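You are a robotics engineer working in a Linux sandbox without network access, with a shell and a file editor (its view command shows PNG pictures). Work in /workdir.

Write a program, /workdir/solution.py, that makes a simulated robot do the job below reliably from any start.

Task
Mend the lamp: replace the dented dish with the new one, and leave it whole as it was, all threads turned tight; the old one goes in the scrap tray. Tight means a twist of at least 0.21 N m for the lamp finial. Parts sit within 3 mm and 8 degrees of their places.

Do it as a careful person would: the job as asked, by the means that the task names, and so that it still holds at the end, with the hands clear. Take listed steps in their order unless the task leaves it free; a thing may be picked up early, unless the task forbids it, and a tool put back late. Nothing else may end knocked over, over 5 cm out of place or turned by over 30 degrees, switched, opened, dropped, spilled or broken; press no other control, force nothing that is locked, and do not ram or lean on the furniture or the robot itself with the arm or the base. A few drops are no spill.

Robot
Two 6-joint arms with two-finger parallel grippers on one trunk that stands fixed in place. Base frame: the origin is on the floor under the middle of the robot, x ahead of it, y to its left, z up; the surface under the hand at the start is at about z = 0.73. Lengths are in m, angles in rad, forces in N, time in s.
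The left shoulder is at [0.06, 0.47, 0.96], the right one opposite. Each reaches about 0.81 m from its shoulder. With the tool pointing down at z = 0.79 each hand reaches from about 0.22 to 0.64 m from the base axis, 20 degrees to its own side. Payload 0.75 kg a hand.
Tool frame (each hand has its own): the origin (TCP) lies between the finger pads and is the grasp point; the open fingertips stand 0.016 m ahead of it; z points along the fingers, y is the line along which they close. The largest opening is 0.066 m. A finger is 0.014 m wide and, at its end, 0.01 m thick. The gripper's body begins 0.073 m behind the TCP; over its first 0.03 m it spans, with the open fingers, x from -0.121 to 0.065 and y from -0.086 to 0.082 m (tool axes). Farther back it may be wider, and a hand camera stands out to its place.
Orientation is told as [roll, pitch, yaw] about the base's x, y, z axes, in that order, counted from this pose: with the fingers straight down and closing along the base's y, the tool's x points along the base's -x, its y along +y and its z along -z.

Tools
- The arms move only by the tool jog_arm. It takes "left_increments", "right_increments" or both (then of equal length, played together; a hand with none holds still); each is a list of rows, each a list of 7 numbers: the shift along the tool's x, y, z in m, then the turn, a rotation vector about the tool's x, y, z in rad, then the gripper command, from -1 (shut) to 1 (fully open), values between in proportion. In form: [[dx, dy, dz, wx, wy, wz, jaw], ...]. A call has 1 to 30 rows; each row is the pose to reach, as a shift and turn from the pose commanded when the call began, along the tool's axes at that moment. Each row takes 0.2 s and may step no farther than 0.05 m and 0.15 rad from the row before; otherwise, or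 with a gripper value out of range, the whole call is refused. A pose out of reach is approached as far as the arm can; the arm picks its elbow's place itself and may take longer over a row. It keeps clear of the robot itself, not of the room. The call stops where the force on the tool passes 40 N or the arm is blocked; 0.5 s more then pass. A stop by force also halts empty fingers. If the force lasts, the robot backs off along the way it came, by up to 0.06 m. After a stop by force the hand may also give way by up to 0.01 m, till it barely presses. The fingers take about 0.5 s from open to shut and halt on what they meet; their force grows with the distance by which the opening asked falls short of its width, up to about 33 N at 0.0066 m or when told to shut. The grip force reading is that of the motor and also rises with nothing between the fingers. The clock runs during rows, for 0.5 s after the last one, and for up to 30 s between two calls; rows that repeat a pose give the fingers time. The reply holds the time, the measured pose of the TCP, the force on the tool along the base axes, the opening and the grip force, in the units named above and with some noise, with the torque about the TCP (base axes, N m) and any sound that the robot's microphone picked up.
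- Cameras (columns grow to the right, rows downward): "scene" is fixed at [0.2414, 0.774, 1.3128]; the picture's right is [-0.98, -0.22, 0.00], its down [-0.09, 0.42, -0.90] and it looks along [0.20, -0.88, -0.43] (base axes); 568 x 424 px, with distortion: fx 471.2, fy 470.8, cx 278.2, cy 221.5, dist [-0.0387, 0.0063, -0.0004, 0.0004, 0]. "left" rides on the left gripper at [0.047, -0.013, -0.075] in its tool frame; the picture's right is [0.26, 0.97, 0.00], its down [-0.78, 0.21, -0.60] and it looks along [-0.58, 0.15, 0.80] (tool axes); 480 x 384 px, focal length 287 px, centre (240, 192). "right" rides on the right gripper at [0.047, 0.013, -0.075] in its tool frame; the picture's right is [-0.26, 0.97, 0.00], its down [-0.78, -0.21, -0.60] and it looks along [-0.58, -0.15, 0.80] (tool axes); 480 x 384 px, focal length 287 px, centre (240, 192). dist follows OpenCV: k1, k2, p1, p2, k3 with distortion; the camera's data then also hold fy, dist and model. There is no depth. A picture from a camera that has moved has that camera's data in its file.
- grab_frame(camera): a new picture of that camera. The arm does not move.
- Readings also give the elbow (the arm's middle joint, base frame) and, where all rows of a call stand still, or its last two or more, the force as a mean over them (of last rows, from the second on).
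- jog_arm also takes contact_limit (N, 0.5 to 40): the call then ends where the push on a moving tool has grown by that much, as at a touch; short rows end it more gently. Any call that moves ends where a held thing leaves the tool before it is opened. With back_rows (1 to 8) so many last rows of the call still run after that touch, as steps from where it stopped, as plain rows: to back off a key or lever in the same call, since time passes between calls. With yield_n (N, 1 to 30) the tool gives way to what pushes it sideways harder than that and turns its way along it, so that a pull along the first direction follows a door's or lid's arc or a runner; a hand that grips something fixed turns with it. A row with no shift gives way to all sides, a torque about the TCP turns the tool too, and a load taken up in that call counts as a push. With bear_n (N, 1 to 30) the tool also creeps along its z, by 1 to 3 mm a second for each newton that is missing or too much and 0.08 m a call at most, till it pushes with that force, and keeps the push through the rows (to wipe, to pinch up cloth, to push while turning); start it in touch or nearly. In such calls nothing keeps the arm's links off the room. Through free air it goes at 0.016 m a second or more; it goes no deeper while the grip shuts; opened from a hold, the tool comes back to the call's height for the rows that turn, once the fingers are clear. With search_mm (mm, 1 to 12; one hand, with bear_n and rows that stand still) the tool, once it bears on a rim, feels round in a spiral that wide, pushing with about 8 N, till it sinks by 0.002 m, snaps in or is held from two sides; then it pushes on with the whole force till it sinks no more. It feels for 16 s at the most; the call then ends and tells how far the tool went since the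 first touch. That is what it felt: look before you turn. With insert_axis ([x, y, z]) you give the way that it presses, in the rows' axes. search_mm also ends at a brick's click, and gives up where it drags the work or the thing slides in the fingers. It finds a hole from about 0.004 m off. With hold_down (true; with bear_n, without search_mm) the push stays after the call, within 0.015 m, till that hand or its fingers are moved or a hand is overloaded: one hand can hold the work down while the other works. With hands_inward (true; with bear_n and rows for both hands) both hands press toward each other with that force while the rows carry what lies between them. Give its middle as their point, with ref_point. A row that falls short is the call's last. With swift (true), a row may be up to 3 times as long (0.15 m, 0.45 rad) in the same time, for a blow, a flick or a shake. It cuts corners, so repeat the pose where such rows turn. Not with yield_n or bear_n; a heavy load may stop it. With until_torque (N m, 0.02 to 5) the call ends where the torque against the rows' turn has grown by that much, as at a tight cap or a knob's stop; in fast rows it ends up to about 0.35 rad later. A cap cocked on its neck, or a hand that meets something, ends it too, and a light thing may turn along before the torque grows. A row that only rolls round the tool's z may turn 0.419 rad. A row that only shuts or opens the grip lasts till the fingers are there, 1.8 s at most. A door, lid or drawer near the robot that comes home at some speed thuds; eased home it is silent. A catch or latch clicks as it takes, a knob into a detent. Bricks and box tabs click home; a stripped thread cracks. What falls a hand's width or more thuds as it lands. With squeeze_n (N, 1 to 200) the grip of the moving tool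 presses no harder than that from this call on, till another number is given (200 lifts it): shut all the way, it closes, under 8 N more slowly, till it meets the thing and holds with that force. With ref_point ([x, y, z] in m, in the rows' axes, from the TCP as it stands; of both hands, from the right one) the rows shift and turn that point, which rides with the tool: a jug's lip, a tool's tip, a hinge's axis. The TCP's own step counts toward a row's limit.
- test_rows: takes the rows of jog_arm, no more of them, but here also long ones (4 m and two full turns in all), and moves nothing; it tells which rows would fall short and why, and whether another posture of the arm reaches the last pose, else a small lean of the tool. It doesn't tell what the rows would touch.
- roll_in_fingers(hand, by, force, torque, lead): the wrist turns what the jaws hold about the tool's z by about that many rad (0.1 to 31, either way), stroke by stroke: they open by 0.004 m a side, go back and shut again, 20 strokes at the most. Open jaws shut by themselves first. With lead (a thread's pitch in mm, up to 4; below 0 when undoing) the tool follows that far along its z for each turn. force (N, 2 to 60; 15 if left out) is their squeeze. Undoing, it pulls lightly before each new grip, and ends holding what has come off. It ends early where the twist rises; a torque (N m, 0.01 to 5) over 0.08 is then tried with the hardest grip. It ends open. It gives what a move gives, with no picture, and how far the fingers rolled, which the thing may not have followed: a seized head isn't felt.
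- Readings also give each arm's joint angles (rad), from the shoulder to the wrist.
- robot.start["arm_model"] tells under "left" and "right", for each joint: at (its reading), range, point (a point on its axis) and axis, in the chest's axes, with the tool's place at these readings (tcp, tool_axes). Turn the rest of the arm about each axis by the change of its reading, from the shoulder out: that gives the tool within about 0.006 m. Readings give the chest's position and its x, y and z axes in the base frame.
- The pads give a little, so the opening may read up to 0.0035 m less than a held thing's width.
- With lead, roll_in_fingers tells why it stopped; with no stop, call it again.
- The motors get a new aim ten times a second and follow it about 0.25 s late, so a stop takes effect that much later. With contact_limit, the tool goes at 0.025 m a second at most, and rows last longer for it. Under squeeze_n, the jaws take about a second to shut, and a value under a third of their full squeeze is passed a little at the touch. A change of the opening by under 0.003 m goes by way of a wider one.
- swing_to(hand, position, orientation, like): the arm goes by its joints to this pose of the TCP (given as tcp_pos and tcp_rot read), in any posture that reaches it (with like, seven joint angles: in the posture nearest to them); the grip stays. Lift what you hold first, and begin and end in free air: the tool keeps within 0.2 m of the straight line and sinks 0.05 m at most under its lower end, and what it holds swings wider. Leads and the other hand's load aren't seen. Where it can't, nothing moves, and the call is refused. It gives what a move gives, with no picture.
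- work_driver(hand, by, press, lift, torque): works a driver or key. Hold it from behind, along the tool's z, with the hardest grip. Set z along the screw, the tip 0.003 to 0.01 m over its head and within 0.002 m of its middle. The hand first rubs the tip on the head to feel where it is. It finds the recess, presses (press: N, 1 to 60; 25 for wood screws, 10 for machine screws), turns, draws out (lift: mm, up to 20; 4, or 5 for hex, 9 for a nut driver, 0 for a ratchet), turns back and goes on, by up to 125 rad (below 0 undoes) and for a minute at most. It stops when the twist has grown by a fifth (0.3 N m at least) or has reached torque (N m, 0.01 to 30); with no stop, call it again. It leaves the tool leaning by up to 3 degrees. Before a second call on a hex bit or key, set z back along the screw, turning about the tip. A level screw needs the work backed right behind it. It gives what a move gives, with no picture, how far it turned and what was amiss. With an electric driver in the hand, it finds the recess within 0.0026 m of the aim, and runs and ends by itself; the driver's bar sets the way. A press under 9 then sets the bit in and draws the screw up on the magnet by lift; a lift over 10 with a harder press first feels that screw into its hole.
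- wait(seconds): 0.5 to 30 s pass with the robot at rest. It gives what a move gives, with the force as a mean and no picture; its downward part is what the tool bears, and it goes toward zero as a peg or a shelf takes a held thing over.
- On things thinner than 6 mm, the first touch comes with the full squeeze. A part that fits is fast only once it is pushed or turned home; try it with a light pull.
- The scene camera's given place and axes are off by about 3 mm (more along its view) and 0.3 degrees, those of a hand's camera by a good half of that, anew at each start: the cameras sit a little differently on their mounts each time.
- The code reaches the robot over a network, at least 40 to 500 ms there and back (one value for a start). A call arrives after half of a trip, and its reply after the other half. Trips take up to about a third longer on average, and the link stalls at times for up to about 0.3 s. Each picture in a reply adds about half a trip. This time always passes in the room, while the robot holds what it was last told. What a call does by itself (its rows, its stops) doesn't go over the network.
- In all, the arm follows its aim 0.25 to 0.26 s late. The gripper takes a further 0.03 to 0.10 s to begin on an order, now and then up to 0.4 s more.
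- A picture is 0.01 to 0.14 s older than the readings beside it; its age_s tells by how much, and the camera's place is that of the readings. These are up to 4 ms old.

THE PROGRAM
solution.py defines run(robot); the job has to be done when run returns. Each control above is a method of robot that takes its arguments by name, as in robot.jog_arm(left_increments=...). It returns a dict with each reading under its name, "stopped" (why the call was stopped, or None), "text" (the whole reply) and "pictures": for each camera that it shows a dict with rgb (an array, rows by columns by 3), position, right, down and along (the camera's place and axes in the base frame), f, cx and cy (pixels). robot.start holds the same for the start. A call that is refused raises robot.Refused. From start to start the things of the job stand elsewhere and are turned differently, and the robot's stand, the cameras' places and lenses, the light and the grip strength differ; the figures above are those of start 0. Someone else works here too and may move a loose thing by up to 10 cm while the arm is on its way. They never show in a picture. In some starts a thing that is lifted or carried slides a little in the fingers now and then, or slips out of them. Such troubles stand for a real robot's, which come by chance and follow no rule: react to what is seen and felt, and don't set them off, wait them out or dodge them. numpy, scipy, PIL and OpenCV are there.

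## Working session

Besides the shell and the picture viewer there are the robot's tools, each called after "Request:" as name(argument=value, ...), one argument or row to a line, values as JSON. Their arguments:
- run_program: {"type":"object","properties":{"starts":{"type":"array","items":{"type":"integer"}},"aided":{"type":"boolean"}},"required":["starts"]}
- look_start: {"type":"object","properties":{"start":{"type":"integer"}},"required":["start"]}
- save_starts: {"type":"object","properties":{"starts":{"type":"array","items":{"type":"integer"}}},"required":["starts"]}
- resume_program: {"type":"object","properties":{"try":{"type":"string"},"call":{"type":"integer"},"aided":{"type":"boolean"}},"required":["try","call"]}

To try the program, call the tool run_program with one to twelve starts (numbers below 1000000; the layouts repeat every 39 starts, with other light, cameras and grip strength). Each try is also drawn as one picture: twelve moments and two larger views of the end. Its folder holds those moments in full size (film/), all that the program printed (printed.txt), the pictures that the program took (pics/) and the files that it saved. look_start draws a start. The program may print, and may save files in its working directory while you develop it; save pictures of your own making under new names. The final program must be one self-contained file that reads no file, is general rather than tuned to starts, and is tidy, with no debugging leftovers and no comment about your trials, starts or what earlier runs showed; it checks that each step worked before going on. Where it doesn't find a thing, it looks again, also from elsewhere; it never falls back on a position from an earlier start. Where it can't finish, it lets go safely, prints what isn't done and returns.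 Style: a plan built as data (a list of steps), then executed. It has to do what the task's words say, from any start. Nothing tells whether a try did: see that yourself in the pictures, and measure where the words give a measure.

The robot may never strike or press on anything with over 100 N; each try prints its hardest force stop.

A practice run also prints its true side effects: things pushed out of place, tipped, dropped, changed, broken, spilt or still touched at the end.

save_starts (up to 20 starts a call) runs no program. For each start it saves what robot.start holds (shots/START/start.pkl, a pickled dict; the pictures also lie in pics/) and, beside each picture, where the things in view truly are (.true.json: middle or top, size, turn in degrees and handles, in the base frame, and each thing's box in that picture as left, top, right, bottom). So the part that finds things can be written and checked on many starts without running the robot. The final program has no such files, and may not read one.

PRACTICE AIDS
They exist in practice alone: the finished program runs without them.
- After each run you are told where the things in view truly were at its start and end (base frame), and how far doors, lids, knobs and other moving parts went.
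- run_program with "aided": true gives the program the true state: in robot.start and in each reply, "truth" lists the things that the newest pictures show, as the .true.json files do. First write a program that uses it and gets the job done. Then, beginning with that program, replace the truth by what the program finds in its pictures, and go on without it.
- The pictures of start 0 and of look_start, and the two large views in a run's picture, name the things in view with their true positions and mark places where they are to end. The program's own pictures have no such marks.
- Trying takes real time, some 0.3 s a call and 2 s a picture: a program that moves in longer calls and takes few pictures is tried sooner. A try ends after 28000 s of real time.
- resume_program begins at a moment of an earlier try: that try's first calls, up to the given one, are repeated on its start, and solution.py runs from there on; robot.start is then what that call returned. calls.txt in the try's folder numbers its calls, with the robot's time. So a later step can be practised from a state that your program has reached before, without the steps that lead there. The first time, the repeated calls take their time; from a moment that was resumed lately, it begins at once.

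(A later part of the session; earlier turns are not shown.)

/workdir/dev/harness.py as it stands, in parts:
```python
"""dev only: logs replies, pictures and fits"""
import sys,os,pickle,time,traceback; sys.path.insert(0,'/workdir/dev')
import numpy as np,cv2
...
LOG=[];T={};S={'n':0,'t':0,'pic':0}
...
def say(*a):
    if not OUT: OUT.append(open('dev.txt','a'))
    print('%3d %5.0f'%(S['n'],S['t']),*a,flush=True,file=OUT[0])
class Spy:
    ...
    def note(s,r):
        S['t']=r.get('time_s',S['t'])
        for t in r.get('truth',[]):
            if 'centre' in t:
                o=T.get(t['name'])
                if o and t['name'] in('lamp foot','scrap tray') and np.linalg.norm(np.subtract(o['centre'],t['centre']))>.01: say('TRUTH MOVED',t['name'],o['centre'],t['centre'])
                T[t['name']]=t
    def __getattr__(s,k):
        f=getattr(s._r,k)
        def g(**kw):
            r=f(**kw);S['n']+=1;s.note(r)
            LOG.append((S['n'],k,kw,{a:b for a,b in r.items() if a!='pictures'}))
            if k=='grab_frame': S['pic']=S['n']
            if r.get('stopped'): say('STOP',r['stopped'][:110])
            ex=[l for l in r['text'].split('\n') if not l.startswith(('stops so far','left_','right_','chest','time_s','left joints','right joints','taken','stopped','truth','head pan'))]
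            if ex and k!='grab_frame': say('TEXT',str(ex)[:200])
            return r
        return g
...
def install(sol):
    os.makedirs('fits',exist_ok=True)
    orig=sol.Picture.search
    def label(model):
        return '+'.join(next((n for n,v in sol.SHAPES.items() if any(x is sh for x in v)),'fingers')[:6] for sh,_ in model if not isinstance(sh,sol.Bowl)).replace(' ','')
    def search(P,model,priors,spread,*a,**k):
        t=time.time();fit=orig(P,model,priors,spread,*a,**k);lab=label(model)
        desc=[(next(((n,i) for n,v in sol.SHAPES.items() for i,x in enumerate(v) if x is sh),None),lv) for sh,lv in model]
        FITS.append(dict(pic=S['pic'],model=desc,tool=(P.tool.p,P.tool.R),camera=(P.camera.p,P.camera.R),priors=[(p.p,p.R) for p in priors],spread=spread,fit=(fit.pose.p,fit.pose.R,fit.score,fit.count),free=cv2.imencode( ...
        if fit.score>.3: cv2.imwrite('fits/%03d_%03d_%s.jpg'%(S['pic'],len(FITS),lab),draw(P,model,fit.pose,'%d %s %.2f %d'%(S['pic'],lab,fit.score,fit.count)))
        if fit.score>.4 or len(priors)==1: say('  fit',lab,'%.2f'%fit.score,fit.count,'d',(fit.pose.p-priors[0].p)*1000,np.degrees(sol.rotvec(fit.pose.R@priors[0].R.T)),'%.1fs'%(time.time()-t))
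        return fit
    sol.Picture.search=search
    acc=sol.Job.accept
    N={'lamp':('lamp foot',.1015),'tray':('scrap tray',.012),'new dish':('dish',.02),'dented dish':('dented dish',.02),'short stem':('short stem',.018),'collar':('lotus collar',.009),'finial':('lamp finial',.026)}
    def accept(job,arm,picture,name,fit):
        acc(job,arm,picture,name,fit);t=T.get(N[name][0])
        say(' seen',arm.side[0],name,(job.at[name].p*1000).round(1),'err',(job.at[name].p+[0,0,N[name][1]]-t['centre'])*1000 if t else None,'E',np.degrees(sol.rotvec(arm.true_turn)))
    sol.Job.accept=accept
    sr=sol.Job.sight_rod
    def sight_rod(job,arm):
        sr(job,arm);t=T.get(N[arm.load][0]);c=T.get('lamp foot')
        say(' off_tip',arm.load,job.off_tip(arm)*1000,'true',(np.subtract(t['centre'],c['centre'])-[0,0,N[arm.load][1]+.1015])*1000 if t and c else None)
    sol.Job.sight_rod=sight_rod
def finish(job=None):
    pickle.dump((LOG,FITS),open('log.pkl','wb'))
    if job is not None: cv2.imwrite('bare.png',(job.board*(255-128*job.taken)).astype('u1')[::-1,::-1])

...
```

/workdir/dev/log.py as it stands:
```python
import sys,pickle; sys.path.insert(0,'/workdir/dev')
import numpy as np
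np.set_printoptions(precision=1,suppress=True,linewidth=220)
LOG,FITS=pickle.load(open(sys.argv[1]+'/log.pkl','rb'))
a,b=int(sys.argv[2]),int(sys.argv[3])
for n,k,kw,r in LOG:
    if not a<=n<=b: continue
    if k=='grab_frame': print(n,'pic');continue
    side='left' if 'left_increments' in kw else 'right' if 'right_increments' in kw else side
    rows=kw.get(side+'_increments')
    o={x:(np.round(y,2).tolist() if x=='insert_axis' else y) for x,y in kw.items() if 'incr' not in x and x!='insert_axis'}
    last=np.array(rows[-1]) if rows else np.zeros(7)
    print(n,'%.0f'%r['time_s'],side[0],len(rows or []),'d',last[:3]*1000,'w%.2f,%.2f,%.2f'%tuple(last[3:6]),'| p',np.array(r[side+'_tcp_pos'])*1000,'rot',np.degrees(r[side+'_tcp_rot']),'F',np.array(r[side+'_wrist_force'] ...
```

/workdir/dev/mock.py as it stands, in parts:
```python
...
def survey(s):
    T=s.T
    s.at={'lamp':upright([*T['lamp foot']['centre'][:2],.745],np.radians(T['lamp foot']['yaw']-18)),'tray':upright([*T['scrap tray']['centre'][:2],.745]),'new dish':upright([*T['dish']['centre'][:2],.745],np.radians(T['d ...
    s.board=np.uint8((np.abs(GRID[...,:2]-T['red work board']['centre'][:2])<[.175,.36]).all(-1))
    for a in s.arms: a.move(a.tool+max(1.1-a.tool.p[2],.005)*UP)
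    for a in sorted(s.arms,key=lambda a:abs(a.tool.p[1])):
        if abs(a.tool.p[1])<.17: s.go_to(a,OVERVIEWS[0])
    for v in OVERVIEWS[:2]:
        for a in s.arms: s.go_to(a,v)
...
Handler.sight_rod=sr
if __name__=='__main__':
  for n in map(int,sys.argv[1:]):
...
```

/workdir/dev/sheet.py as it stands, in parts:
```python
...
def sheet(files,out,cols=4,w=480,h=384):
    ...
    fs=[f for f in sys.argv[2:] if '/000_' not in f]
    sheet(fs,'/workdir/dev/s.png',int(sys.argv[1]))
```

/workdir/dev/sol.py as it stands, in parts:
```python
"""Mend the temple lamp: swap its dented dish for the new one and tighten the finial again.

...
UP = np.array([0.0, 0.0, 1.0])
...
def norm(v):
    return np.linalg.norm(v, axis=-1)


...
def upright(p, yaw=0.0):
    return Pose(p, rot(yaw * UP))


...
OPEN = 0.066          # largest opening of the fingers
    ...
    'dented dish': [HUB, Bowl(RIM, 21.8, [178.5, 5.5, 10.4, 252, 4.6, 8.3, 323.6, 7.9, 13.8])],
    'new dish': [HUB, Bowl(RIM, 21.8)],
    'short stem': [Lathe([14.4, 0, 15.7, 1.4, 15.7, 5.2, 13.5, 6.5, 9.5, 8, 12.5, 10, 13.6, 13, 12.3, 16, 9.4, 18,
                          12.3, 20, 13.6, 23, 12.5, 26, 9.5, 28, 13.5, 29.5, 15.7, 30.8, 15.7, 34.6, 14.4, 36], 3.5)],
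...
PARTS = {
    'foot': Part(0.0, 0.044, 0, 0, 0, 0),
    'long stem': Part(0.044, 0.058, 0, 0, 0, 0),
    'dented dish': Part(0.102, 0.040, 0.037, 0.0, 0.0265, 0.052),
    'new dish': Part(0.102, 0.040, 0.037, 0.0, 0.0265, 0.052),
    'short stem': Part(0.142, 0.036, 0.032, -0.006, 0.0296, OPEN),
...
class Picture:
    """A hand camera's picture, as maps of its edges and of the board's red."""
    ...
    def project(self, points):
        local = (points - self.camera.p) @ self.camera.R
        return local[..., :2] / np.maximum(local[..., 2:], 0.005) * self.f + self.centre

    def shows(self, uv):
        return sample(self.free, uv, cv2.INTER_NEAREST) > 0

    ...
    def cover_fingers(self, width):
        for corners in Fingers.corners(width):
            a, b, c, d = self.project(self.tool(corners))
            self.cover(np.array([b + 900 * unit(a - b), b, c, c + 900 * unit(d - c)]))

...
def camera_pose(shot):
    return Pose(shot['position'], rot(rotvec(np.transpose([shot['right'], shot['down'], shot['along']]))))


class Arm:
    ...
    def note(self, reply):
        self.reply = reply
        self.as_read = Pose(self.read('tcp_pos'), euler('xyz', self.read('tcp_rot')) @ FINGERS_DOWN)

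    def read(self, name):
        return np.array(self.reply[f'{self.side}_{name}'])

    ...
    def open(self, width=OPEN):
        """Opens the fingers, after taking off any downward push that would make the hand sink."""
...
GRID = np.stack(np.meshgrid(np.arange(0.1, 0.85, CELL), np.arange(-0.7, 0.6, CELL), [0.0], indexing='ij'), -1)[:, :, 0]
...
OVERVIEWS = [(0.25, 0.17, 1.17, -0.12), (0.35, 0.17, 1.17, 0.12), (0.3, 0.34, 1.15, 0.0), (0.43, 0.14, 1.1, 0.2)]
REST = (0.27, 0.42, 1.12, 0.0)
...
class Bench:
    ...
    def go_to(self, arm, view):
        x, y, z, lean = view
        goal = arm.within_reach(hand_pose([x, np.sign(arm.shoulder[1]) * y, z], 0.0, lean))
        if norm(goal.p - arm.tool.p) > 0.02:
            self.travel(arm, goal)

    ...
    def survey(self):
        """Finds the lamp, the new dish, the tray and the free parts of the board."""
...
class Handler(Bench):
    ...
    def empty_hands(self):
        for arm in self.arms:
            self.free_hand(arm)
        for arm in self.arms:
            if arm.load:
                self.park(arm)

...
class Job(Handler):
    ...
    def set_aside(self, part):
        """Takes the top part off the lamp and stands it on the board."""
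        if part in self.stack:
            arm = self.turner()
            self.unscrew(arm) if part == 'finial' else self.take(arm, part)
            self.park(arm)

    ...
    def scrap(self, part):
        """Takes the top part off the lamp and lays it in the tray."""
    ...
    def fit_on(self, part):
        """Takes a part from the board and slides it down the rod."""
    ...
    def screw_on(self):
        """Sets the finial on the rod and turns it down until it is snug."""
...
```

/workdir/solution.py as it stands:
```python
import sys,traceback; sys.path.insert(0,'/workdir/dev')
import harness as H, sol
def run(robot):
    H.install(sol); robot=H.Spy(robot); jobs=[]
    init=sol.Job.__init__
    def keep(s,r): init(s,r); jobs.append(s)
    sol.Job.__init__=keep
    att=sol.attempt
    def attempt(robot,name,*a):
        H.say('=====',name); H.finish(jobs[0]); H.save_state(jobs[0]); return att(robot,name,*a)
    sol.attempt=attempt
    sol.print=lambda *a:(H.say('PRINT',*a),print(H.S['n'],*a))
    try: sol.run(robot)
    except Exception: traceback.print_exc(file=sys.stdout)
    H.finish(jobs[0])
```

```bash
cd /workdir/dev; python - <<'EOF'
s=open('harness.py').read()
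s=s.replace("""            r=f(**kw);S['n']+=1;s.note(r)
""","""            cut=s.slip(kw) if k=='jog_arm' else None
            r=f(**kw);S['n']+=1;s.note(r)
            if cut:
                LOG.append((S['n'],k,kw,{a:b for a,b in r.items() if a!='pictures'}));say('INJECTED slip',r['text'][-60:].replace('\\n',' ') if 'thud' in r['text'] else '')
                kw={cut:[[0,0,0,0,0,0,-1]]};r=f(**kw);S['n']+=1;r['stopped']='the held thing left the tool (injected)'
""")
s=s.replace("    def __getattr__(s,k):","""    def slip(s,kw):
        key=next(k for k in kw if k.endswith('_increments'));rows=kw[key]
        if S.get('slip') is None or not getattr(S['job'],key[:-11]).load or 'bear_n' in kw: return None
        p=np.zeros(3)
        for i,row in enumerate(rows):
            S['slip']-=np.linalg.norm(np.array(row[:3])-p);p=np.array(row[:3])
            if S['slip']<0:
                more=(rows[i:]+[rows[-1]]*3)[:3]
                kw[key]=rows[:min(i,27)]+[r[:6]+[1.0] for r in more];S['slip']=None
                return key
    def __getattr__(s,k):""")
s=s.replace("                T[t['name']]=t\n","                T[t['name']]=dict(t,n=S['n'])\n")
s+='''
def dump_view(job,arm,tag):
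    shot=arm.robot.grab_frame(camera=arm.side)['pictures'][arm.side]
    import sol
    arm.as_read=sol.camera_pose(shot)@arm.given_mount.inv
    os.makedirs('views',exist_ok=True)
    pickle.dump(dict(png=cv2.imencode('.png',shot['rgb'])[1],shot={k:shot[k] for k in('f','cx','cy')},tool=arm.tool,mount=arm.mount,side=arm.side,at=dict(job.at),stack=list(job.stack),undone=job.undone,board=np.packbits(job.board),truth=dict(T),n=S['n'],tag=tag),open('views/%03d.pkl'%S['n'],'wb'))
'''
open('harness.py','w').write(s)
EOF
cat > exp4.py <<'EOF'
import sys,traceback; sys.path.insert(0,'/workdir/dev')
import harness as H, sol
from sol import *
N={'new dish':'dish','collar':'lotus collar','finial':'lamp finial'}
def run(robot):
    H.install(sol); robot=H.Spy(robot); job=H.S['job']=Job(robot)
    P=lambda *a:H.say('X',*a)
    def views(tag):
        for arm in job.arms:
            for v in OVERVIEWS[:2]: job.go_to(arm,v);H.dump_view(job,arm,tag)
            job.go_to(arm,REST)
    try:
        job.survey();rng=np.random.default_rng(int(job.at['lamp'].p[0]*1e5));back=rng.random()<.35
        views('before')
        for part in ['finial','collar','short stem','dented dish','new dish']:
            try:
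                if back and 'dish' not in part: job.set_aside(part)
                H.S['slip']=rng.uniform(.05,.12)+.1*(part=='dented dish')*rng.random()
                n0=H.S['n']
                if part=='dented dish': job.scrap(part)
                elif part=='new dish' or back and part!='finial': job.fit_on(part)
                elif back: job.screw_on()
                else: job.set_aside(part)
            except Trouble as e: P(part,e)
            job.empty_hands();n1=H.S['n'];views(part)
            t=H.T[N.get(part,part)];b=H.T['red work board']['centre']
            P('DROP',part,'back' if back else 'out',t['centre'] if t['n']>n1 else 'UNSEEN','tilt',t['tilt'],'from lamp',(np.subtract(t['centre'],H.T['lamp foot']['centre'])*1000)[:2].round(),'on board',(np.subtract(t['centre'],b)*1000)[:2].round())
            if np.hypot(*np.subtract(t['centre'],H.T['lamp foot']['centre'])[:2])<.06 and t['centre'][2]>.8:
                P('stays on the lamp');break
            if t['n']>n1 and t['tilt']<15 and part not in job.at: job.at[part]=upright(np.array(t['centre'])-PARTS[part].height/2*UP)
    except Exception: traceback.print_exc(file=sys.stdout)
    H.finish(job)
EOF
cp exp4.py ../solution.py
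```

```text
(no output)
```

Request:
run_program(
  starts=[0,2,3,4,5,6,9,10,12,13,14,15],
  aided=true,
)

```text
start 0: the program ran to its end; ended at 281 s after 117 calls; force stops 0; side effects: none; picture: runs/030_start0/film.png
truly, at the start (base frame, m): lamp foot middle [0.403, -0.126, 0.847], turned -45.0 degrees; long stem middle [0.403, -0.126, 0.818], turned -45.0 degrees; dish middle [0.57, -0.162, 0.765], turned -94.0 degrees; short stem middle [0.403, -0.126, 0.905], turned -45.0 degrees; lotus collar middle [0.403, -0.126, 0.932], turned -45.0 degrees; lamp finial middle [0.403, -0.126, 0.967], turned -45.0 degrees; dented dish middle [0.403, -0.126, 0.867], turned -45.0 degrees; scrap tray top [0.512, 0.16, 0.749], turned -90.0 degrees; red work board middle [0.499, -0.115, 0.737], turned -90.0 degrees; scrap tray middle [0.512, 0.16, 0.757], turned -90.0 degrees
truly, at the end (base frame, m): lamp foot middle [0.409, -0.127, 0.847], turned -39.0 degrees; long stem middle [0.409, -0.127, 0.818], turned -38.0 degrees; dish middle [0.57, -0.162, 0.765], turned -94.0 degrees; short stem middle [0.41, -0.126, 0.905], turned -38.0 degrees; lotus collar middle [0.41, -0.126, 0.932], turned -39.0 degrees; lamp finial middle [0.409, -0.127, 0.973], turned 89.0 degrees; dented dish middle [0.409, -0.127, 0.867], turned -38.0 degrees; scrap tray top [0.512, 0.16, 0.749], turned -90.0 degrees

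start 2: the program ran to its end; ended at 577 s after 286 calls; force stops 0; side effects: ol dish old was dropped, not set down; picture: runs/030_start2/film.png
truly, at the start (base frame, m): lamp foot middle [0.306, 0.107, 0.847], turned -101.0 degrees; long stem middle [0.306, 0.107, 0.818], turned -101.0 degrees; dish middle [0.395, -0.204, 0.765], turned 179.0 degrees; short stem middle [0.306, 0.107, 0.905], turned -101.0 degrees; lotus collar middle [0.306, 0.107, 0.932], turned -101.0 degrees; lamp finial middle [0.306, 0.107, 0.967], turned -101.0 degrees; dented dish middle [0.306, 0.107, 0.867], turned -101.0 degrees; scrap tray top [0.355, 0.31, 0.749], turned -89.0 degrees; red work board middle [0.343, 0.035, 0.737], turned -89.0 degrees; scrap tray middle [0.355, 0.31, 0.757], turned -89.0 degrees
truly, at the end (base frame, m): lamp foot middle [0.306, 0.106, 0.847], turned -100.0 degrees; dish middle [0.39, -0.201, 0.765], turned -177.0 degrees; short stem middle [0.467, 0.324, 0.763], turned -32.0 degrees; lotus collar middle [0.47, 0.205, 0.754], turned -104.0 degrees; lamp finial middle [0.474, 0.092, 0.771], turned -174.0 degrees; scrap tray top [0.355, 0.31, 0.749], turned -89.0 degrees; scrap tray middle [0.355, 0.31, 0.757], turned -89.0 degrees

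start 3: the program ran to its end; ended at 258 s after 129 calls; force stops 0; side effects: none; picture: runs/030_start3/film.png
truly, at the start (base frame, m): lamp foot middle [0.359, -0.101, 0.847], turned -91.0 degrees; long stem middle [0.359, -0.101, 0.818], turned -91.0 degrees; dish middle [0.398, -0.337, 0.765], turned -44.0 degrees; short stem middle [0.359, -0.101, 0.905], turned -91.0 degrees; lotus collar middle [0.359, -0.101, 0.932], turned -91.0 degrees; lamp finial middle [0.359, -0.101, 0.967], turned -91.0 degrees; dented dish middle [0.359, -0.101, 0.867], turned -91.0 degrees; scrap tray top [0.417, 0.249, 0.749], turned -90.0 degrees; red work board middle [0.402, -0.026, 0.737], turned -90.0 degrees; scrap tray middle [0.417, 0.249, 0.757], turned -90.0 degrees
truly, at the end (base frame, m): lamp foot middle [0.365, -0.101, 0.847], turned -84.0 degrees; long stem middle [0.365, -0.101, 0.818], turned -84.0 degrees; dish middle [0.398, -0.337, 0.765], turned -43.0 degrees; short stem middle [0.365, -0.101, 0.905], turned -84.0 degrees; lotus collar middle [0.365, -0.101, 0.932], turned -84.0 degrees; lamp finial middle [0.365, -0.101, 0.973], turned 37.0 degrees; dented dish middle [0.365, -0.101, 0.867], turned -84.0 degrees; scrap tray top [0.417, 0.249, 0.749], turned -90.0 degrees; scrap tray middle [0.417, 0.249, 0.757], turned -90.0 degrees

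start 4: the program ran to its end; ended at 257 s after 118 calls; force stops 0; side effects: none; picture: runs/030_start4/film.png
truly, at the start (base frame, m): lamp foot middle [0.334, -0.052, 0.847], turned -77.0 degrees; long stem middle [0.334, -0.052, 0.818], turned -77.0 degrees; dish middle [0.329, -0.289, 0.765], turned -11.0 degrees; short stem middle [0.334, -0.052, 0.905], turned -77.0 degrees; lotus collar middle [0.334, -0.052, 0.932], turned -77.0 degrees; lamp finial middle [0.334, -0.052, 0.967], turned -77.0 degrees; dented dish middle [0.334, -0.052, 0.867], turned -77.0 degrees; scrap tray top [0.462, 0.273, 0.749], turned -90.0 degrees; red work board middle [0.444, -0.002, 0.737], turned -90.0 degrees; scrap tray middle [0.462, 0.273, 0.757], turned -90.0 degrees
truly, at the end (base frame, m): lamp foot middle [0.335, -0.052, 0.847], turned -77.0 degrees; long stem middle [0.335, -0.052, 0.818], turned -77.0 degrees; dish middle [0.329, -0.289, 0.765], turned -11.0 degrees; short stem middle [0.335, -0.052, 0.905], turned -77.0 degrees; lotus collar middle [0.335, -0.052, 0.932], turned -77.0 degrees; lamp finial middle [0.335, -0.052, 0.973], turned 46.0 degrees; dented dish middle [0.335, -0.052, 0.867], turned -77.0 degrees; scrap tray top [0.462, 0.273, 0.749], turned -90.0 degrees; scrap tray middle [0.462, 0.273, 0.757], turned -90.0 degrees

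start 5: the program ran to its end; ended at 282 s after 127 calls; force stops 0; side effects: none; picture: runs/030_start5/film.png
truly, at the start (base frame, m): lamp foot middle [0.332, -0.145, 0.847], turned -130.0 degrees; long stem middle [0.332, -0.145, 0.818], turned -130.0 degrees; dish middle [0.431, -0.344, 0.765], turned -108.0 degrees; short stem middle [0.332, -0.145, 0.905], turned -130.0 degrees; lotus collar middle [0.332, -0.145, 0.932], turned -130.0 degrees; lamp finial middle [0.332, -0.145, 0.967], turned -130.0 degrees; dented dish middle [0.332, -0.145, 0.867], turned -130.0 degrees; scrap tray top [0.406, 0.085, 0.749], turned -89.0 degrees; scrap tray middle [0.406, 0.085, 0.757], turned -89.0 degrees; red work board middle [0.395, -0.19, 0.737], turned -89.0 degrees; leaflet middle [0.707, -0.17, 0.863], turned -88.0 degrees
truly, at the end (base frame, m): lamp foot middle [0.336, -0.145, 0.847], turned -127.0 degrees; long stem middle [0.336, -0.145, 0.818], turned -127.0 degrees; dish middle [0.431, -0.344, 0.765], turned -108.0 degrees; short stem middle [0.336, -0.145, 0.905], turned -127.0 degrees; lotus collar middle [0.336, -0.145, 0.932], turned -127.0 degrees; lamp finial middle [0.336, -0.145, 0.973], turned 1.0 degrees; dented dish middle [0.336, -0.145, 0.867], turned -127.0 degrees; scrap tray top [0.406, 0.085, 0.749], turned -89.0 degrees

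start 6: the program ran to its end; ended at 330 s after 150 calls; force stops 0; side effects: none; picture: runs/030_start6/film.png
truly, at the start (base frame, m): lamp foot middle [0.377, -0.045, 0.847], turned -137.0 degrees; long stem middle [0.377, -0.045, 0.818], turned -137.0 degrees; dish middle [0.367, -0.321, 0.765], turned -16.0 degrees; short stem middle [0.377, -0.045, 0.905], turned -137.0 degrees; lotus collar middle [0.377, -0.045, 0.932], turned -137.0 degrees; lamp finial middle [0.377, -0.045, 0.967], turned -137.0 degrees; dented dish middle [0.377, -0.045, 0.867], turned -137.0 degrees; scrap tray top [0.457, 0.255, 0.749], turned -89.0 degrees; red work board middle [0.446, -0.02, 0.737], turned -89.0 degrees; scrap tray middle [0.457, 0.255, 0.757], turned -89.0 degrees
truly, at the end (base frame, m): lamp foot middle [0.386, -0.043, 0.847], turned -128.0 degrees; long stem middle [0.386, -0.043, 0.818], turned -128.0 degrees; dish middle [0.367, -0.321, 0.765], turned -16.0 degrees; short stem middle [0.386, -0.044, 0.905], turned -128.0 degrees; lotus collar middle [0.387, -0.044, 0.932], turned -122.0 degrees; lamp finial middle [0.261, -0.027, 0.757], turned -122.0 degrees; dented dish middle [0.386, -0.043, 0.867], turned -128.0 degrees; scrap tray top [0.457, 0.255, 0.749], turned -89.0 degrees; scrap tray middle [0.457, 0.255, 0.757], turned -89.0 degrees

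start 9: the program ran to its end; ended at 316 s after 157 calls; force stops 0; side effects: none; picture: runs/030_start9/film.png
truly, at the start (base frame, m): lamp foot middle [0.341, -0.151, 0.847], turned -81.0 degrees; long stem middle [0.341, -0.151, 0.818], turned -81.0 degrees; dish middle [0.501, -0.239, 0.765], turned 35.0 degrees; short stem middle [0.341, -0.151, 0.905], turned -81.0 degrees; lotus collar middle [0.341, -0.151, 0.932], turned -81.0 degrees; lamp finial middle [0.341, -0.151, 0.967], turned -81.0 degrees; dented dish middle [0.341, -0.151, 0.867], turned -81.0 degrees; scrap tray top [0.467, 0.149, 0.749], turned -90.0 degrees; scrap tray middle [0.467, 0.149, 0.757], turned -90.0 degrees; red work board middle [0.452, -0.126, 0.737], turned -90.0 degrees
truly, at the end (base frame, m): lamp foot middle [0.361, -0.138, 0.847], turned -51.0 degrees; long stem middle [0.361, -0.138, 0.818], turned -51.0 degrees; dish middle [0.501, -0.239, 0.765], turned 35.0 degrees; short stem middle [0.361, -0.138, 0.905], turned -51.0 degrees; lotus collar middle [0.361, -0.138, 0.932], turned -54.0 degrees; lamp finial middle [0.373, -0.313, 0.757], turned 12.0 degrees; dented dish middle [0.361, -0.138, 0.867], turned -51.0 degrees; scrap tray top [0.467, 0.149, 0.749], turned -90.0 degrees

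start 10: the program ran to its end; ended at 278 s after 138 calls; force stops 0; side effects: none; picture: runs/030_start10/film.png
truly, at the start (base frame, m): lamp foot middle [0.399, -0.088, 0.847], turned -62.0 degrees; long stem middle [0.399, -0.088, 0.818], turned -62.0 degrees; dish middle [0.356, -0.273, 0.765], turned -42.0 degrees; short stem middle [0.399, -0.088, 0.905], turned -62.0 degrees; lotus collar middle [0.399, -0.088, 0.932], turned -62.0 degrees; lamp finial middle [0.399, -0.088, 0.967], turned -62.0 degrees; dented dish middle [0.399, -0.088, 0.867], turned -62.0 degrees; scrap tray top [0.456, 0.244, 0.749], turned -89.0 degrees; red work board middle [0.444, -0.031, 0.737], turned -89.0 degrees; scrap tray middle [0.456, 0.244, 0.757], turned -89.0 degrees
truly, at the end (base frame, m): lamp foot middle [0.399, -0.088, 0.847], turned -60.0 degrees; long stem middle [0.399, -0.088, 0.818], turned -60.0 degrees; dish middle [0.356, -0.273, 0.765], turned -42.0 degrees; lotus collar middle [0.399, -0.088, 0.932], turned -60.0 degrees; lamp finial middle [0.399, -0.088, 0.973], turned 68.0 degrees; dented dish middle [0.399, -0.088, 0.867], turned -60.0 degrees; scrap tray top [0.456, 0.244, 0.749], turned -89.0 degrees; scrap tray middle [0.456, 0.244, 0.757], turned -89.0 degrees

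start 12: the program ran to its end; ended at 374 s after 172 calls; force stops 0; side effects: none; picture: runs/030_start12/film.png
truly, at the start (base frame, m): lamp foot middle [0.452, -0.11, 0.847], turned -138.0 degrees; long stem middle [0.452, -0.11, 0.818], turned -138.0 degrees; dish middle [0.476, -0.331, 0.765], turned 8.0 degrees; short stem middle [0.452, -0.11, 0.905], turned -138.0 degrees; lotus collar middle [0.452, -0.11, 0.932], turned -138.0 degrees; lamp finial middle [0.452, -0.11, 0.967], turned -138.0 degrees; dented dish middle [0.452, -0.11, 0.867], turned -138.0 degrees; scrap tray top [0.467, 0.099, 0.749], turned -90.0 degrees; scrap tray middle [0.467, 0.099, 0.757], turned -90.0 degrees; red work board middle [0.452, -0.176, 0.737], turned -90.0 degrees
truly, at the end (base frame, m): lamp foot middle [0.454, -0.11, 0.847], turned -136.0 degrees; long stem middle [0.454, -0.11, 0.818], turned -137.0 degrees; dish middle [0.476, -0.331, 0.765], turned 8.0 degrees; short stem middle [0.454, -0.11, 0.905], turned -138.0 degrees; lotus collar middle [0.357, -0.187, 0.754], turned 47.0 degrees; lamp finial middle [0.32, -0.234, 0.757], turned -46.0 degrees; dented dish middle [0.454, -0.11, 0.867], turned -136.0 degrees; scrap tray top [0.467, 0.099, 0.749], turned -90.0 degrees

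start 13: the program ran to its end; ended at 444 s after 190 calls; force stops 0; side effects: none; picture: runs/030_start13/film.png
truly, at the start (base frame, m): lamp foot middle [0.398, -0.054, 0.847], turned -149.0 degrees; long stem middle [0.398, -0.054, 0.818], turned -149.0 degrees; dish middle [0.369, -0.245, 0.765], turned 149.0 degrees; short stem middle [0.398, -0.054, 0.905], turned -149.0 degrees; lotus collar middle [0.398, -0.054, 0.932], turned -149.0 degrees; lamp finial middle [0.398, -0.054, 0.967], turned -149.0 degrees; dented dish middle [0.398, -0.054, 0.867], turned -149.0 degrees; scrap tray top [0.367, 0.149, 0.749], turned -90.0 degrees; red work board middle [0.352, -0.126, 0.737], turned -90.0 degrees; scrap tray middle [0.367, 0.149, 0.757], turned -90.0 degrees; leaflet middle [0.68, -0.122, 0.863], turned -91.0 degrees
truly, at the end (base frame, m): lamp foot middle [0.399, -0.054, 0.847], turned -147.0 degrees; dish middle [0.369, -0.245, 0.765], turned 149.0 degrees; short stem middle [0.399, -0.054, 0.905], turned -149.0 degrees; lotus collar middle [0.311, -0.186, 0.754], turned 132.0 degrees; lamp finial middle [0.345, -0.119, 0.771], turned -21.0 degrees; dented dish middle [0.399, -0.054, 0.867], turned -148.0 degrees; scrap tray top [0.367, 0.149, 0.749], turned -90.0 degrees

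start 14: the program ran to its end; ended at 279 s after 119 calls; force stops 0; side effects: none; picture: runs/030_start14/film.png
truly, at the start (base frame, m): lamp foot middle [0.35, -0.182, 0.847], turned -55.0 degrees; long stem middle [0.35, -0.182, 0.818], turned -55.0 degrees; dish middle [0.524, -0.212, 0.765], turned 14.0 degrees; short stem middle [0.35, -0.182, 0.905], turned -55.0 degrees; lotus collar middle [0.35, -0.182, 0.932], turned -55.0 degrees; lamp finial middle [0.35, -0.182, 0.967], turned -55.0 degrees; dented dish middle [0.35, -0.182, 0.867], turned -55.0 degrees; scrap tray top [0.464, 0.167, 0.749], turned -89.0 degrees; red work board middle [0.452, -0.108, 0.737], turned -89.0 degrees; scrap tray middle [0.464, 0.167, 0.757], turned -89.0 degrees
truly, at the end (base frame, m): lamp foot middle [0.359, -0.18, 0.847], turned -46.0 degrees; long stem middle [0.359, -0.18, 0.818], turned -46.0 degrees; dish middle [0.524, -0.211, 0.765], turned 14.0 degrees; short stem middle [0.359, -0.18, 0.905], turned -46.0 degrees; lotus collar middle [0.358, -0.18, 0.932], turned -46.0 degrees; lamp finial middle [0.359, -0.18, 0.973], turned 80.0 degrees; dented dish middle [0.359, -0.18, 0.867], turned -46.0 degrees; scrap tray top [0.464, 0.167, 0.749], turned -89.0 degrees

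start 15: the program ran to its end; ended at 555 s after 270 calls; force stops 0; side effects: ol dish old was dropped, not set down; picture: runs/030_start15/film.png
truly, at the start (base frame, m): lamp foot middle [0.34, -0.048, 0.847], turned -70.0 degrees; long stem middle [0.34, -0.048, 0.818], turned -70.0 degrees; dish middle [0.455, -0.351, 0.765], turned 38.0 degrees; short stem middle [0.34, -0.048, 0.905], turned -70.0 degrees; lotus collar middle [0.34, -0.048, 0.932], turned -70.0 degrees; lamp finial middle [0.34, -0.048, 0.967], turned -70.0 degrees; dented dish middle [0.34, -0.048, 0.867], turned -70.0 degrees; scrap tray top [0.471, 0.212, 0.749], turned -91.0 degrees; red work board middle [0.453, -0.063, 0.737], turned -91.0 degrees; scrap tray middle [0.471, 0.212, 0.757], turned -91.0 degrees
truly, at the end (base frame, m): lamp foot middle [0.34, -0.047, 0.847], turned -70.0 degrees; long stem middle [0.34, -0.047, 0.818], turned -70.0 degrees; dish middle [0.455, -0.351, 0.765], turned 38.0 degrees; short stem middle [0.55, -0.233, 0.763], turned -54.0 degrees; lotus collar middle [0.508, -0.127, 0.754], turned -147.0 degrees; lamp finial middle [0.431, -0.224, 0.771], turned -121.0 degrees; dented dish middle [0.34, -0.047, 0.867], turned -70.0 degrees; scrap tray top [0.471, 0.212, 0.749], turned -91.0 degrees
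```

```bash
cd /workdir; for r in runs/030_*; do echo $r; grep -E " X |INJ" $r/dev.txt | cut -c1-170; done; python dev/log.py runs/030_start4 75 92 | cut -c1-170
```

```text
runs/030_start0
100   242 INJECTED slip 
101   242 X finial the finial slipped out of the fingers
117   281 X DROP finial out [0.409, -0.127, 0.973] tilt 0 from lamp [0. 0.] on board [-90. -12.]
117   281 X stays on the lamp
runs/030_start10
121   244 INJECTED slip 
122   244 X finial the finial slipped out of the fingers
138   278 X DROP finial out [0.399, -0.088, 0.973] tilt 0 from lamp [0. 0.] on board [-45. -57.]
138   278 X stays on the lamp
runs/030_start12
104   230 INJECTED slip .0, 0.0, 0.0], [0.0, 1.0, 0.0], [0.0, 0.0, 1.0]] heard: thud
105   230 X finial the finial slipped out of the fingers
121   267 X DROP finial out [0.32, -0.234, 0.757] tilt 100 from lamp [-134. -124.] on board [-132.  -58.]
132   292 INJECTED slip .0, 0.0, 0.0], [0.0, 1.0, 0.0], [0.0, 0.0, 1.0]] heard: thud
133   292 X collar the collar slipped out of the fingers
148   322 X DROP collar out [0.357, -0.187, 0.754] tilt 180 from lamp [-97. -77.] on board [-95. -11.]
156   342 INJECTED slip 
157   342 X short stem the short stem slipped out of the fingers
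172   374 X DROP short stem out [0.454, -0.11, 0.905] tilt 0 from lamp [0. 0.] on board [ 2. 66.]
172   374 X stays on the lamp
runs/030_start13
121   279 INJECTED slip .0, 0.0, 0.0], [0.0, 1.0, 0.0], [0.0, 0.0, 1.0]] heard: thud
122   279 X finial the finial slipped out of the fingers
138   318 X DROP finial out [0.345, -0.119, 0.771] tilt 0 from lamp [-54. -65.] on board [-7.  7.]
148   344 INJECTED slip .0, 0.0, 0.0], [0.0, 1.0, 0.0], [0.0, 0.0, 1.0]] heard: thud
149   344 X collar the collar slipped out of the fingers
164   379 X DROP collar out [0.311, -0.186, 0.754] tilt 180 from lamp [ -88. -132.] on board [-41. -60.]
174   405 INJECTED slip 
175   405 X short stem the short stem slipped out of the fingers
190   444 X DROP short stem out [0.399, -0.054, 0.905] tilt 0 from lamp [0. 0.] on board [47. 72.]
190   444 X stays on the lamp
runs/030_start14
102   241 INJECTED slip 
103   241 X finial the finial slipped out of the fingers
119   279 X DROP finial out [0.359, -0.18, 0.973] tilt 0 from lamp [0. 0.] on board [-93. -72.]
119   279 X stays on the lamp
runs/030_start15
135   284 INJECTED slip 
136   284 X finial the finial slipped out of the fingers
151   313 X DROP finial back [0.431, -0.224, 0.771] tilt 0 from lamp [  91. -177.] on board [ -22. -161.]
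179   371 INJECTED slip 
180   371 X collar the collar slipped out of the fingers
195   400 X DROP collar back [0.508, -0.127, 0.754] tilt 0 from lamp [168. -80.] on board [ 55. -64.]
225   464 INJECTED slip 
226   464 X short stem the short stem slipped out of the fingers
241   494 X DROP short stem back [0.55, -0.233, 0.763] tilt 0 from lamp [ 210. -186.] on board [  97. -170.]
254   525 INJECTED slip .0, 0.0, 0.0], [0.0, 1.0, 0.0], [0.0, 0.0, 1.0]] heard: thud
255   525 X dented dish the dented dish slipped out of the fingers
270   554 X DROP dented dish back [0.34, -0.047, 0.867] tilt 0 from lamp [0. 0.] on board [-113.   16.]
270   554 X stays on the lamp
runs/030_start2
117   238 INJECTED slip 
118   238 X finial the finial slipped out of the fingers
133   267 X DROP finial back [0.474, 0.092, 0.771] tilt 0 from lamp [168. -14.] on board [131.  58.]
162   332 INJECTED slip 
163   332 X collar the collar slipped out of the fingers
178   363 X DROP collar back [0.47, 0.205, 0.754] tilt 0 from lamp [164.  99.] on board [127. 171.]
205   420 INJECTED slip 
206   420 X short stem the short stem slipped out of the fingers
221   448 X DROP short stem back [0.467, 0.324, 0.763] tilt 0 from lamp [161. 218.] on board [124. 290.]
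238   484 INJECTED slip .0, 0.0, 0.0], [0.0, 1.0, 0.0], [0.0, 0.0, 1.0]] heard: thud
239   484 X dented dish the dented dish slipped out of the fingers
254   512 X DROP dented dish back [0.222, 0.199, 0.765] tilt 180 from lamp [-84.  93.] on board [-121.  165.]
270   548 INJECTED slip 
271   548 X new dish the new dish slipped out of the fingers
286   577 X DROP new dish back [0.39, -0.201, 0.765] tilt 0 from lamp [  84. -307.] on board [  47. -235.]
runs/030_start3
112   222 INJECTED slip 
113   222 X finial the finial slipped out of the fingers
129   258 X DROP finial out [0.365, -0.101, 0.973] tilt 0 from lamp [0. 0.] on board [-37. -75.]
129   258 X stays on the lamp
runs/030_start4
101   218 INJECTED slip 
102   218 X finial the finial slipped out of the fingers
118   257 X DROP finial out [0.335, -0.052, 0.973] tilt 0 from lamp [0. 0.] on board [-109.  -51.]
118   257 X stays on the lamp
runs/030_start5
110   245 INJECTED slip 
111   245 X finial the finial slipped out of the fingers
127   282 X DROP finial out [0.336, -0.145, 0.973] tilt 0 from lamp [0. 0.] on board [-59.  45.]
127   282 X stays on the lamp
runs/030_start6
107   232 INJECTED slip 
108   232 X finial the finial slipped out of the fingers
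124   272 X DROP finial out [0.261, -0.027, 0.757] tilt 100 from lamp [-125.   16.] on board [-185.   -7.]
134   296 INJECTED slip 
135   296 X collar the collar slipped out of the fingers
150   330 X DROP collar out [0.387, -0.044, 0.932] tilt 0 from lamp [ 1. -1.] on board [-59. -24.]
150   330 X stays on the lamp
runs/030_start9
113   230 INJECTED slip .0, 0.0, 0.0], [0.0, 1.0, 0.0], [0.0, 0.0, 1.0]] heard: thud
114   230 X finial the finial slipped out of the fingers
130   264 X DROP finial out [0.373, -0.313, 0.757] tilt 100 from lamp [  12. -175.] on board [ -79. -187.]
141   287 INJECTED slip 
142   287 X collar the collar slipped out of the fingers
157   316 X DROP collar out [0.361, -0.138, 0.932] tilt 0 from lamp [0. 0.] on board [-91. -12.]
157   316 X stays on the lamp
75 167 r 1 d [0. 0. 0.] w0.00,0.00,0.00 | p [333.  -53.4 965.1] rot [  -0.6   -0.2 -146. ] F [-2.9 -4.  -2.3] Tz -0.02 w 66.1  
76 171 r 15 d [0. 0. 0.] w0.00,0.00,5.50 | p [333.4 -53.2 964.1] rot [  -0.4    0.3 -100. ] F [-2.2 -3.   1.1] Tz 0.04 w 66.1  
77 pic
78 174 r 5 d [ 1.1  0.2 -0.3] w0.01,-0.01,0.01 | p [333.9 -51.3 960.5] rot [  -1.    -0.6 -100.9] F [2.3 4.7 1.2] Tz 0.06 w 66.1  
79 176 r 5 d [-1.5  0.5 -3.8] w-0.00,0.01,-0.00 | p [335.1 -52.8 959.7] rot [  -0.8   -0.7 -100.9] F [ 3.6  4.9 -0.2] Tz -0.03 w 66.1  
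80 178 r 5 d [-0.3 -0.9 -4.6] w-0.00,0.01,-0.00 | p [332.9 -53.6 964.6] rot [  -1.1   -0.6 -100.9] F [ 0.7  0.8 -1.2] Tz 0.06 w 66.1  
81 179 r 5 d [1.  1.2 0.2] w-0.01,0.01,-0.00 | p [335.7 -52.5 964.7] rot [  -0.3   -0.2 -101. ] F [ 1.6  2.7 -1.3] Tz 0.00 w 66.1  
82 181 r 5 d [-0.6 -1.4  0.4] w0.01,-0.00,-0.00 | p [333.7 -53.8 962.1] rot [  -0.8   -0.5 -100.8] F [ 1.   0.  -2.9] Tz 0.03 w 66.1  
83 182 r 5 d [ 1.   0.3 -2.3] w-0.00,0.00,0.00 | p [334.6 -52.4 966. ] rot [  -0.6   -0.1 -100.8] F [5.2 8.3 0.9] Tz 0.01 w 66.1  
84 185 r 1 d [0. 0. 0.] w0.00,0.00,0.00 | p [333.8 -52.5 965.1] rot [  -0.8   -0.2 -100.8] F [3.3 4.1 0.2] Tz 0.00 w 28.2 {'squeeze_n': 20} 
85 188 r 15 d [0. 0. 0.] w0.00,0.00,-5.50 | p [333.9 -52.3 965.4] rot [  -0.7    0.  -146.3] F [-0.9 -1.5  4.1] Tz -0.03 w 28.2 {'bear_n': 3} 
86 189 r 1 d [-0.  -0.  -0.1] w0.00,0.00,0.00 | p [333.9 -52.3 965.4] rot [  -0.7    0.  -146.2] F [-1.1 -1.3  2.9] Tz -0.04 w 28.2  
87 190 r 1 d [0. 0. 0.] w0.00,0.00,0.00 | p [334.  -52.2 965.4] rot [  -0.7    0.1 -146. ] F [-3.2 -5.2 -1.4] Tz 0.00 w 66.0  
88 194 r 15 d [0. 0. 0.] w0.00,0.00,5.50 | p [334.  -52.1 963.5] rot [  -0.4    0.6 -100.2] F [-1.7 -1.5 -1.3] Tz -0.03 w 66.0  
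89 pic
90 197 r 5 d [ 0.4 -0.1 -1.8] w0.01,-0.01,0.00 | p [333.7 -52.6 965.3] rot [  -0.8   -0.6 -100.9] F [-4.3 -8.4 -3.8] Tz 0.00 w 66.0  
91 199 r 1 d [0. 0. 0.] w0.00,0.00,0.00 | p [334.3 -51.7 965.5] rot [  -0.8   -0.3 -101. ] F [-2.5 -5.1 -0.1] Tz 0.04 w 28.3 {'squeeze_n': 20} 
92 200 r 1 d [0. 0. 0.] w0.00,0.00,-0.28 | p [334.2 -51.6 965.4] rot [ -0.8  -0.1 -85.4] F [0.8 1.7 2.4] Tz -0.06 w 28.3 {'bear_n': 3} 
```

```bash
cd /workdir; cat > dev/views.py <<'EOF'
import sys,glob,pickle;sys.path.insert(0,'/workdir/dev')
import numpy as np,cv2,sol
from sol import *
N={'new dish':'dish','collar':'lotus collar','finial':'lamp finial'}
def load(f):
    v=pickle.load(open(f,'rb'));v['rgb']=cv2.imdecode(v['png'],1)
    P=Picture(dict(v['shot'],rgb=v['rgb']),v['tool'],v['mount']);P.cover_fingers(OPEN)
    job=Job.__new__(Job);job.at=dict(v['at']);job.stack=v['stack'];job.undone=v['undone'];job.board=np.unpackbits(v['board'])[:GRID.shape[0]*GRID.shape[1]].reshape(GRID.shape[:2])
    t=v['truth'].get(N.get(v['tag'],v['tag']))
    return v,P,job,(t if t and t['n']==v['n'] else None)
if __name__=='__main__':
    from sheet import sheet
    ims=[]
    for f in sorted(glob.glob(sys.argv[1])):
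        v,P,job,t=load(f)
        if t and t['tilt']>20:
            uv=P.project(np.array([t['centre']]));im=v['rgb'][:,:,::-1].copy()
            if P.shows(uv)[0]:
                cv2.circle(im,tuple(uv[0].astype(int)),40,(0,255,0),1);cv2.putText(im,f[5:]+' '+v['tag'],(3,14),0,.5,(0,255,255),1);ims.append(im)
    print(len(ims));sheet(ims[:12],'dev/s.png',4)
EOF
python dev/views.py 'runs/030_*/views/*.pkl'
```

```text
8
```

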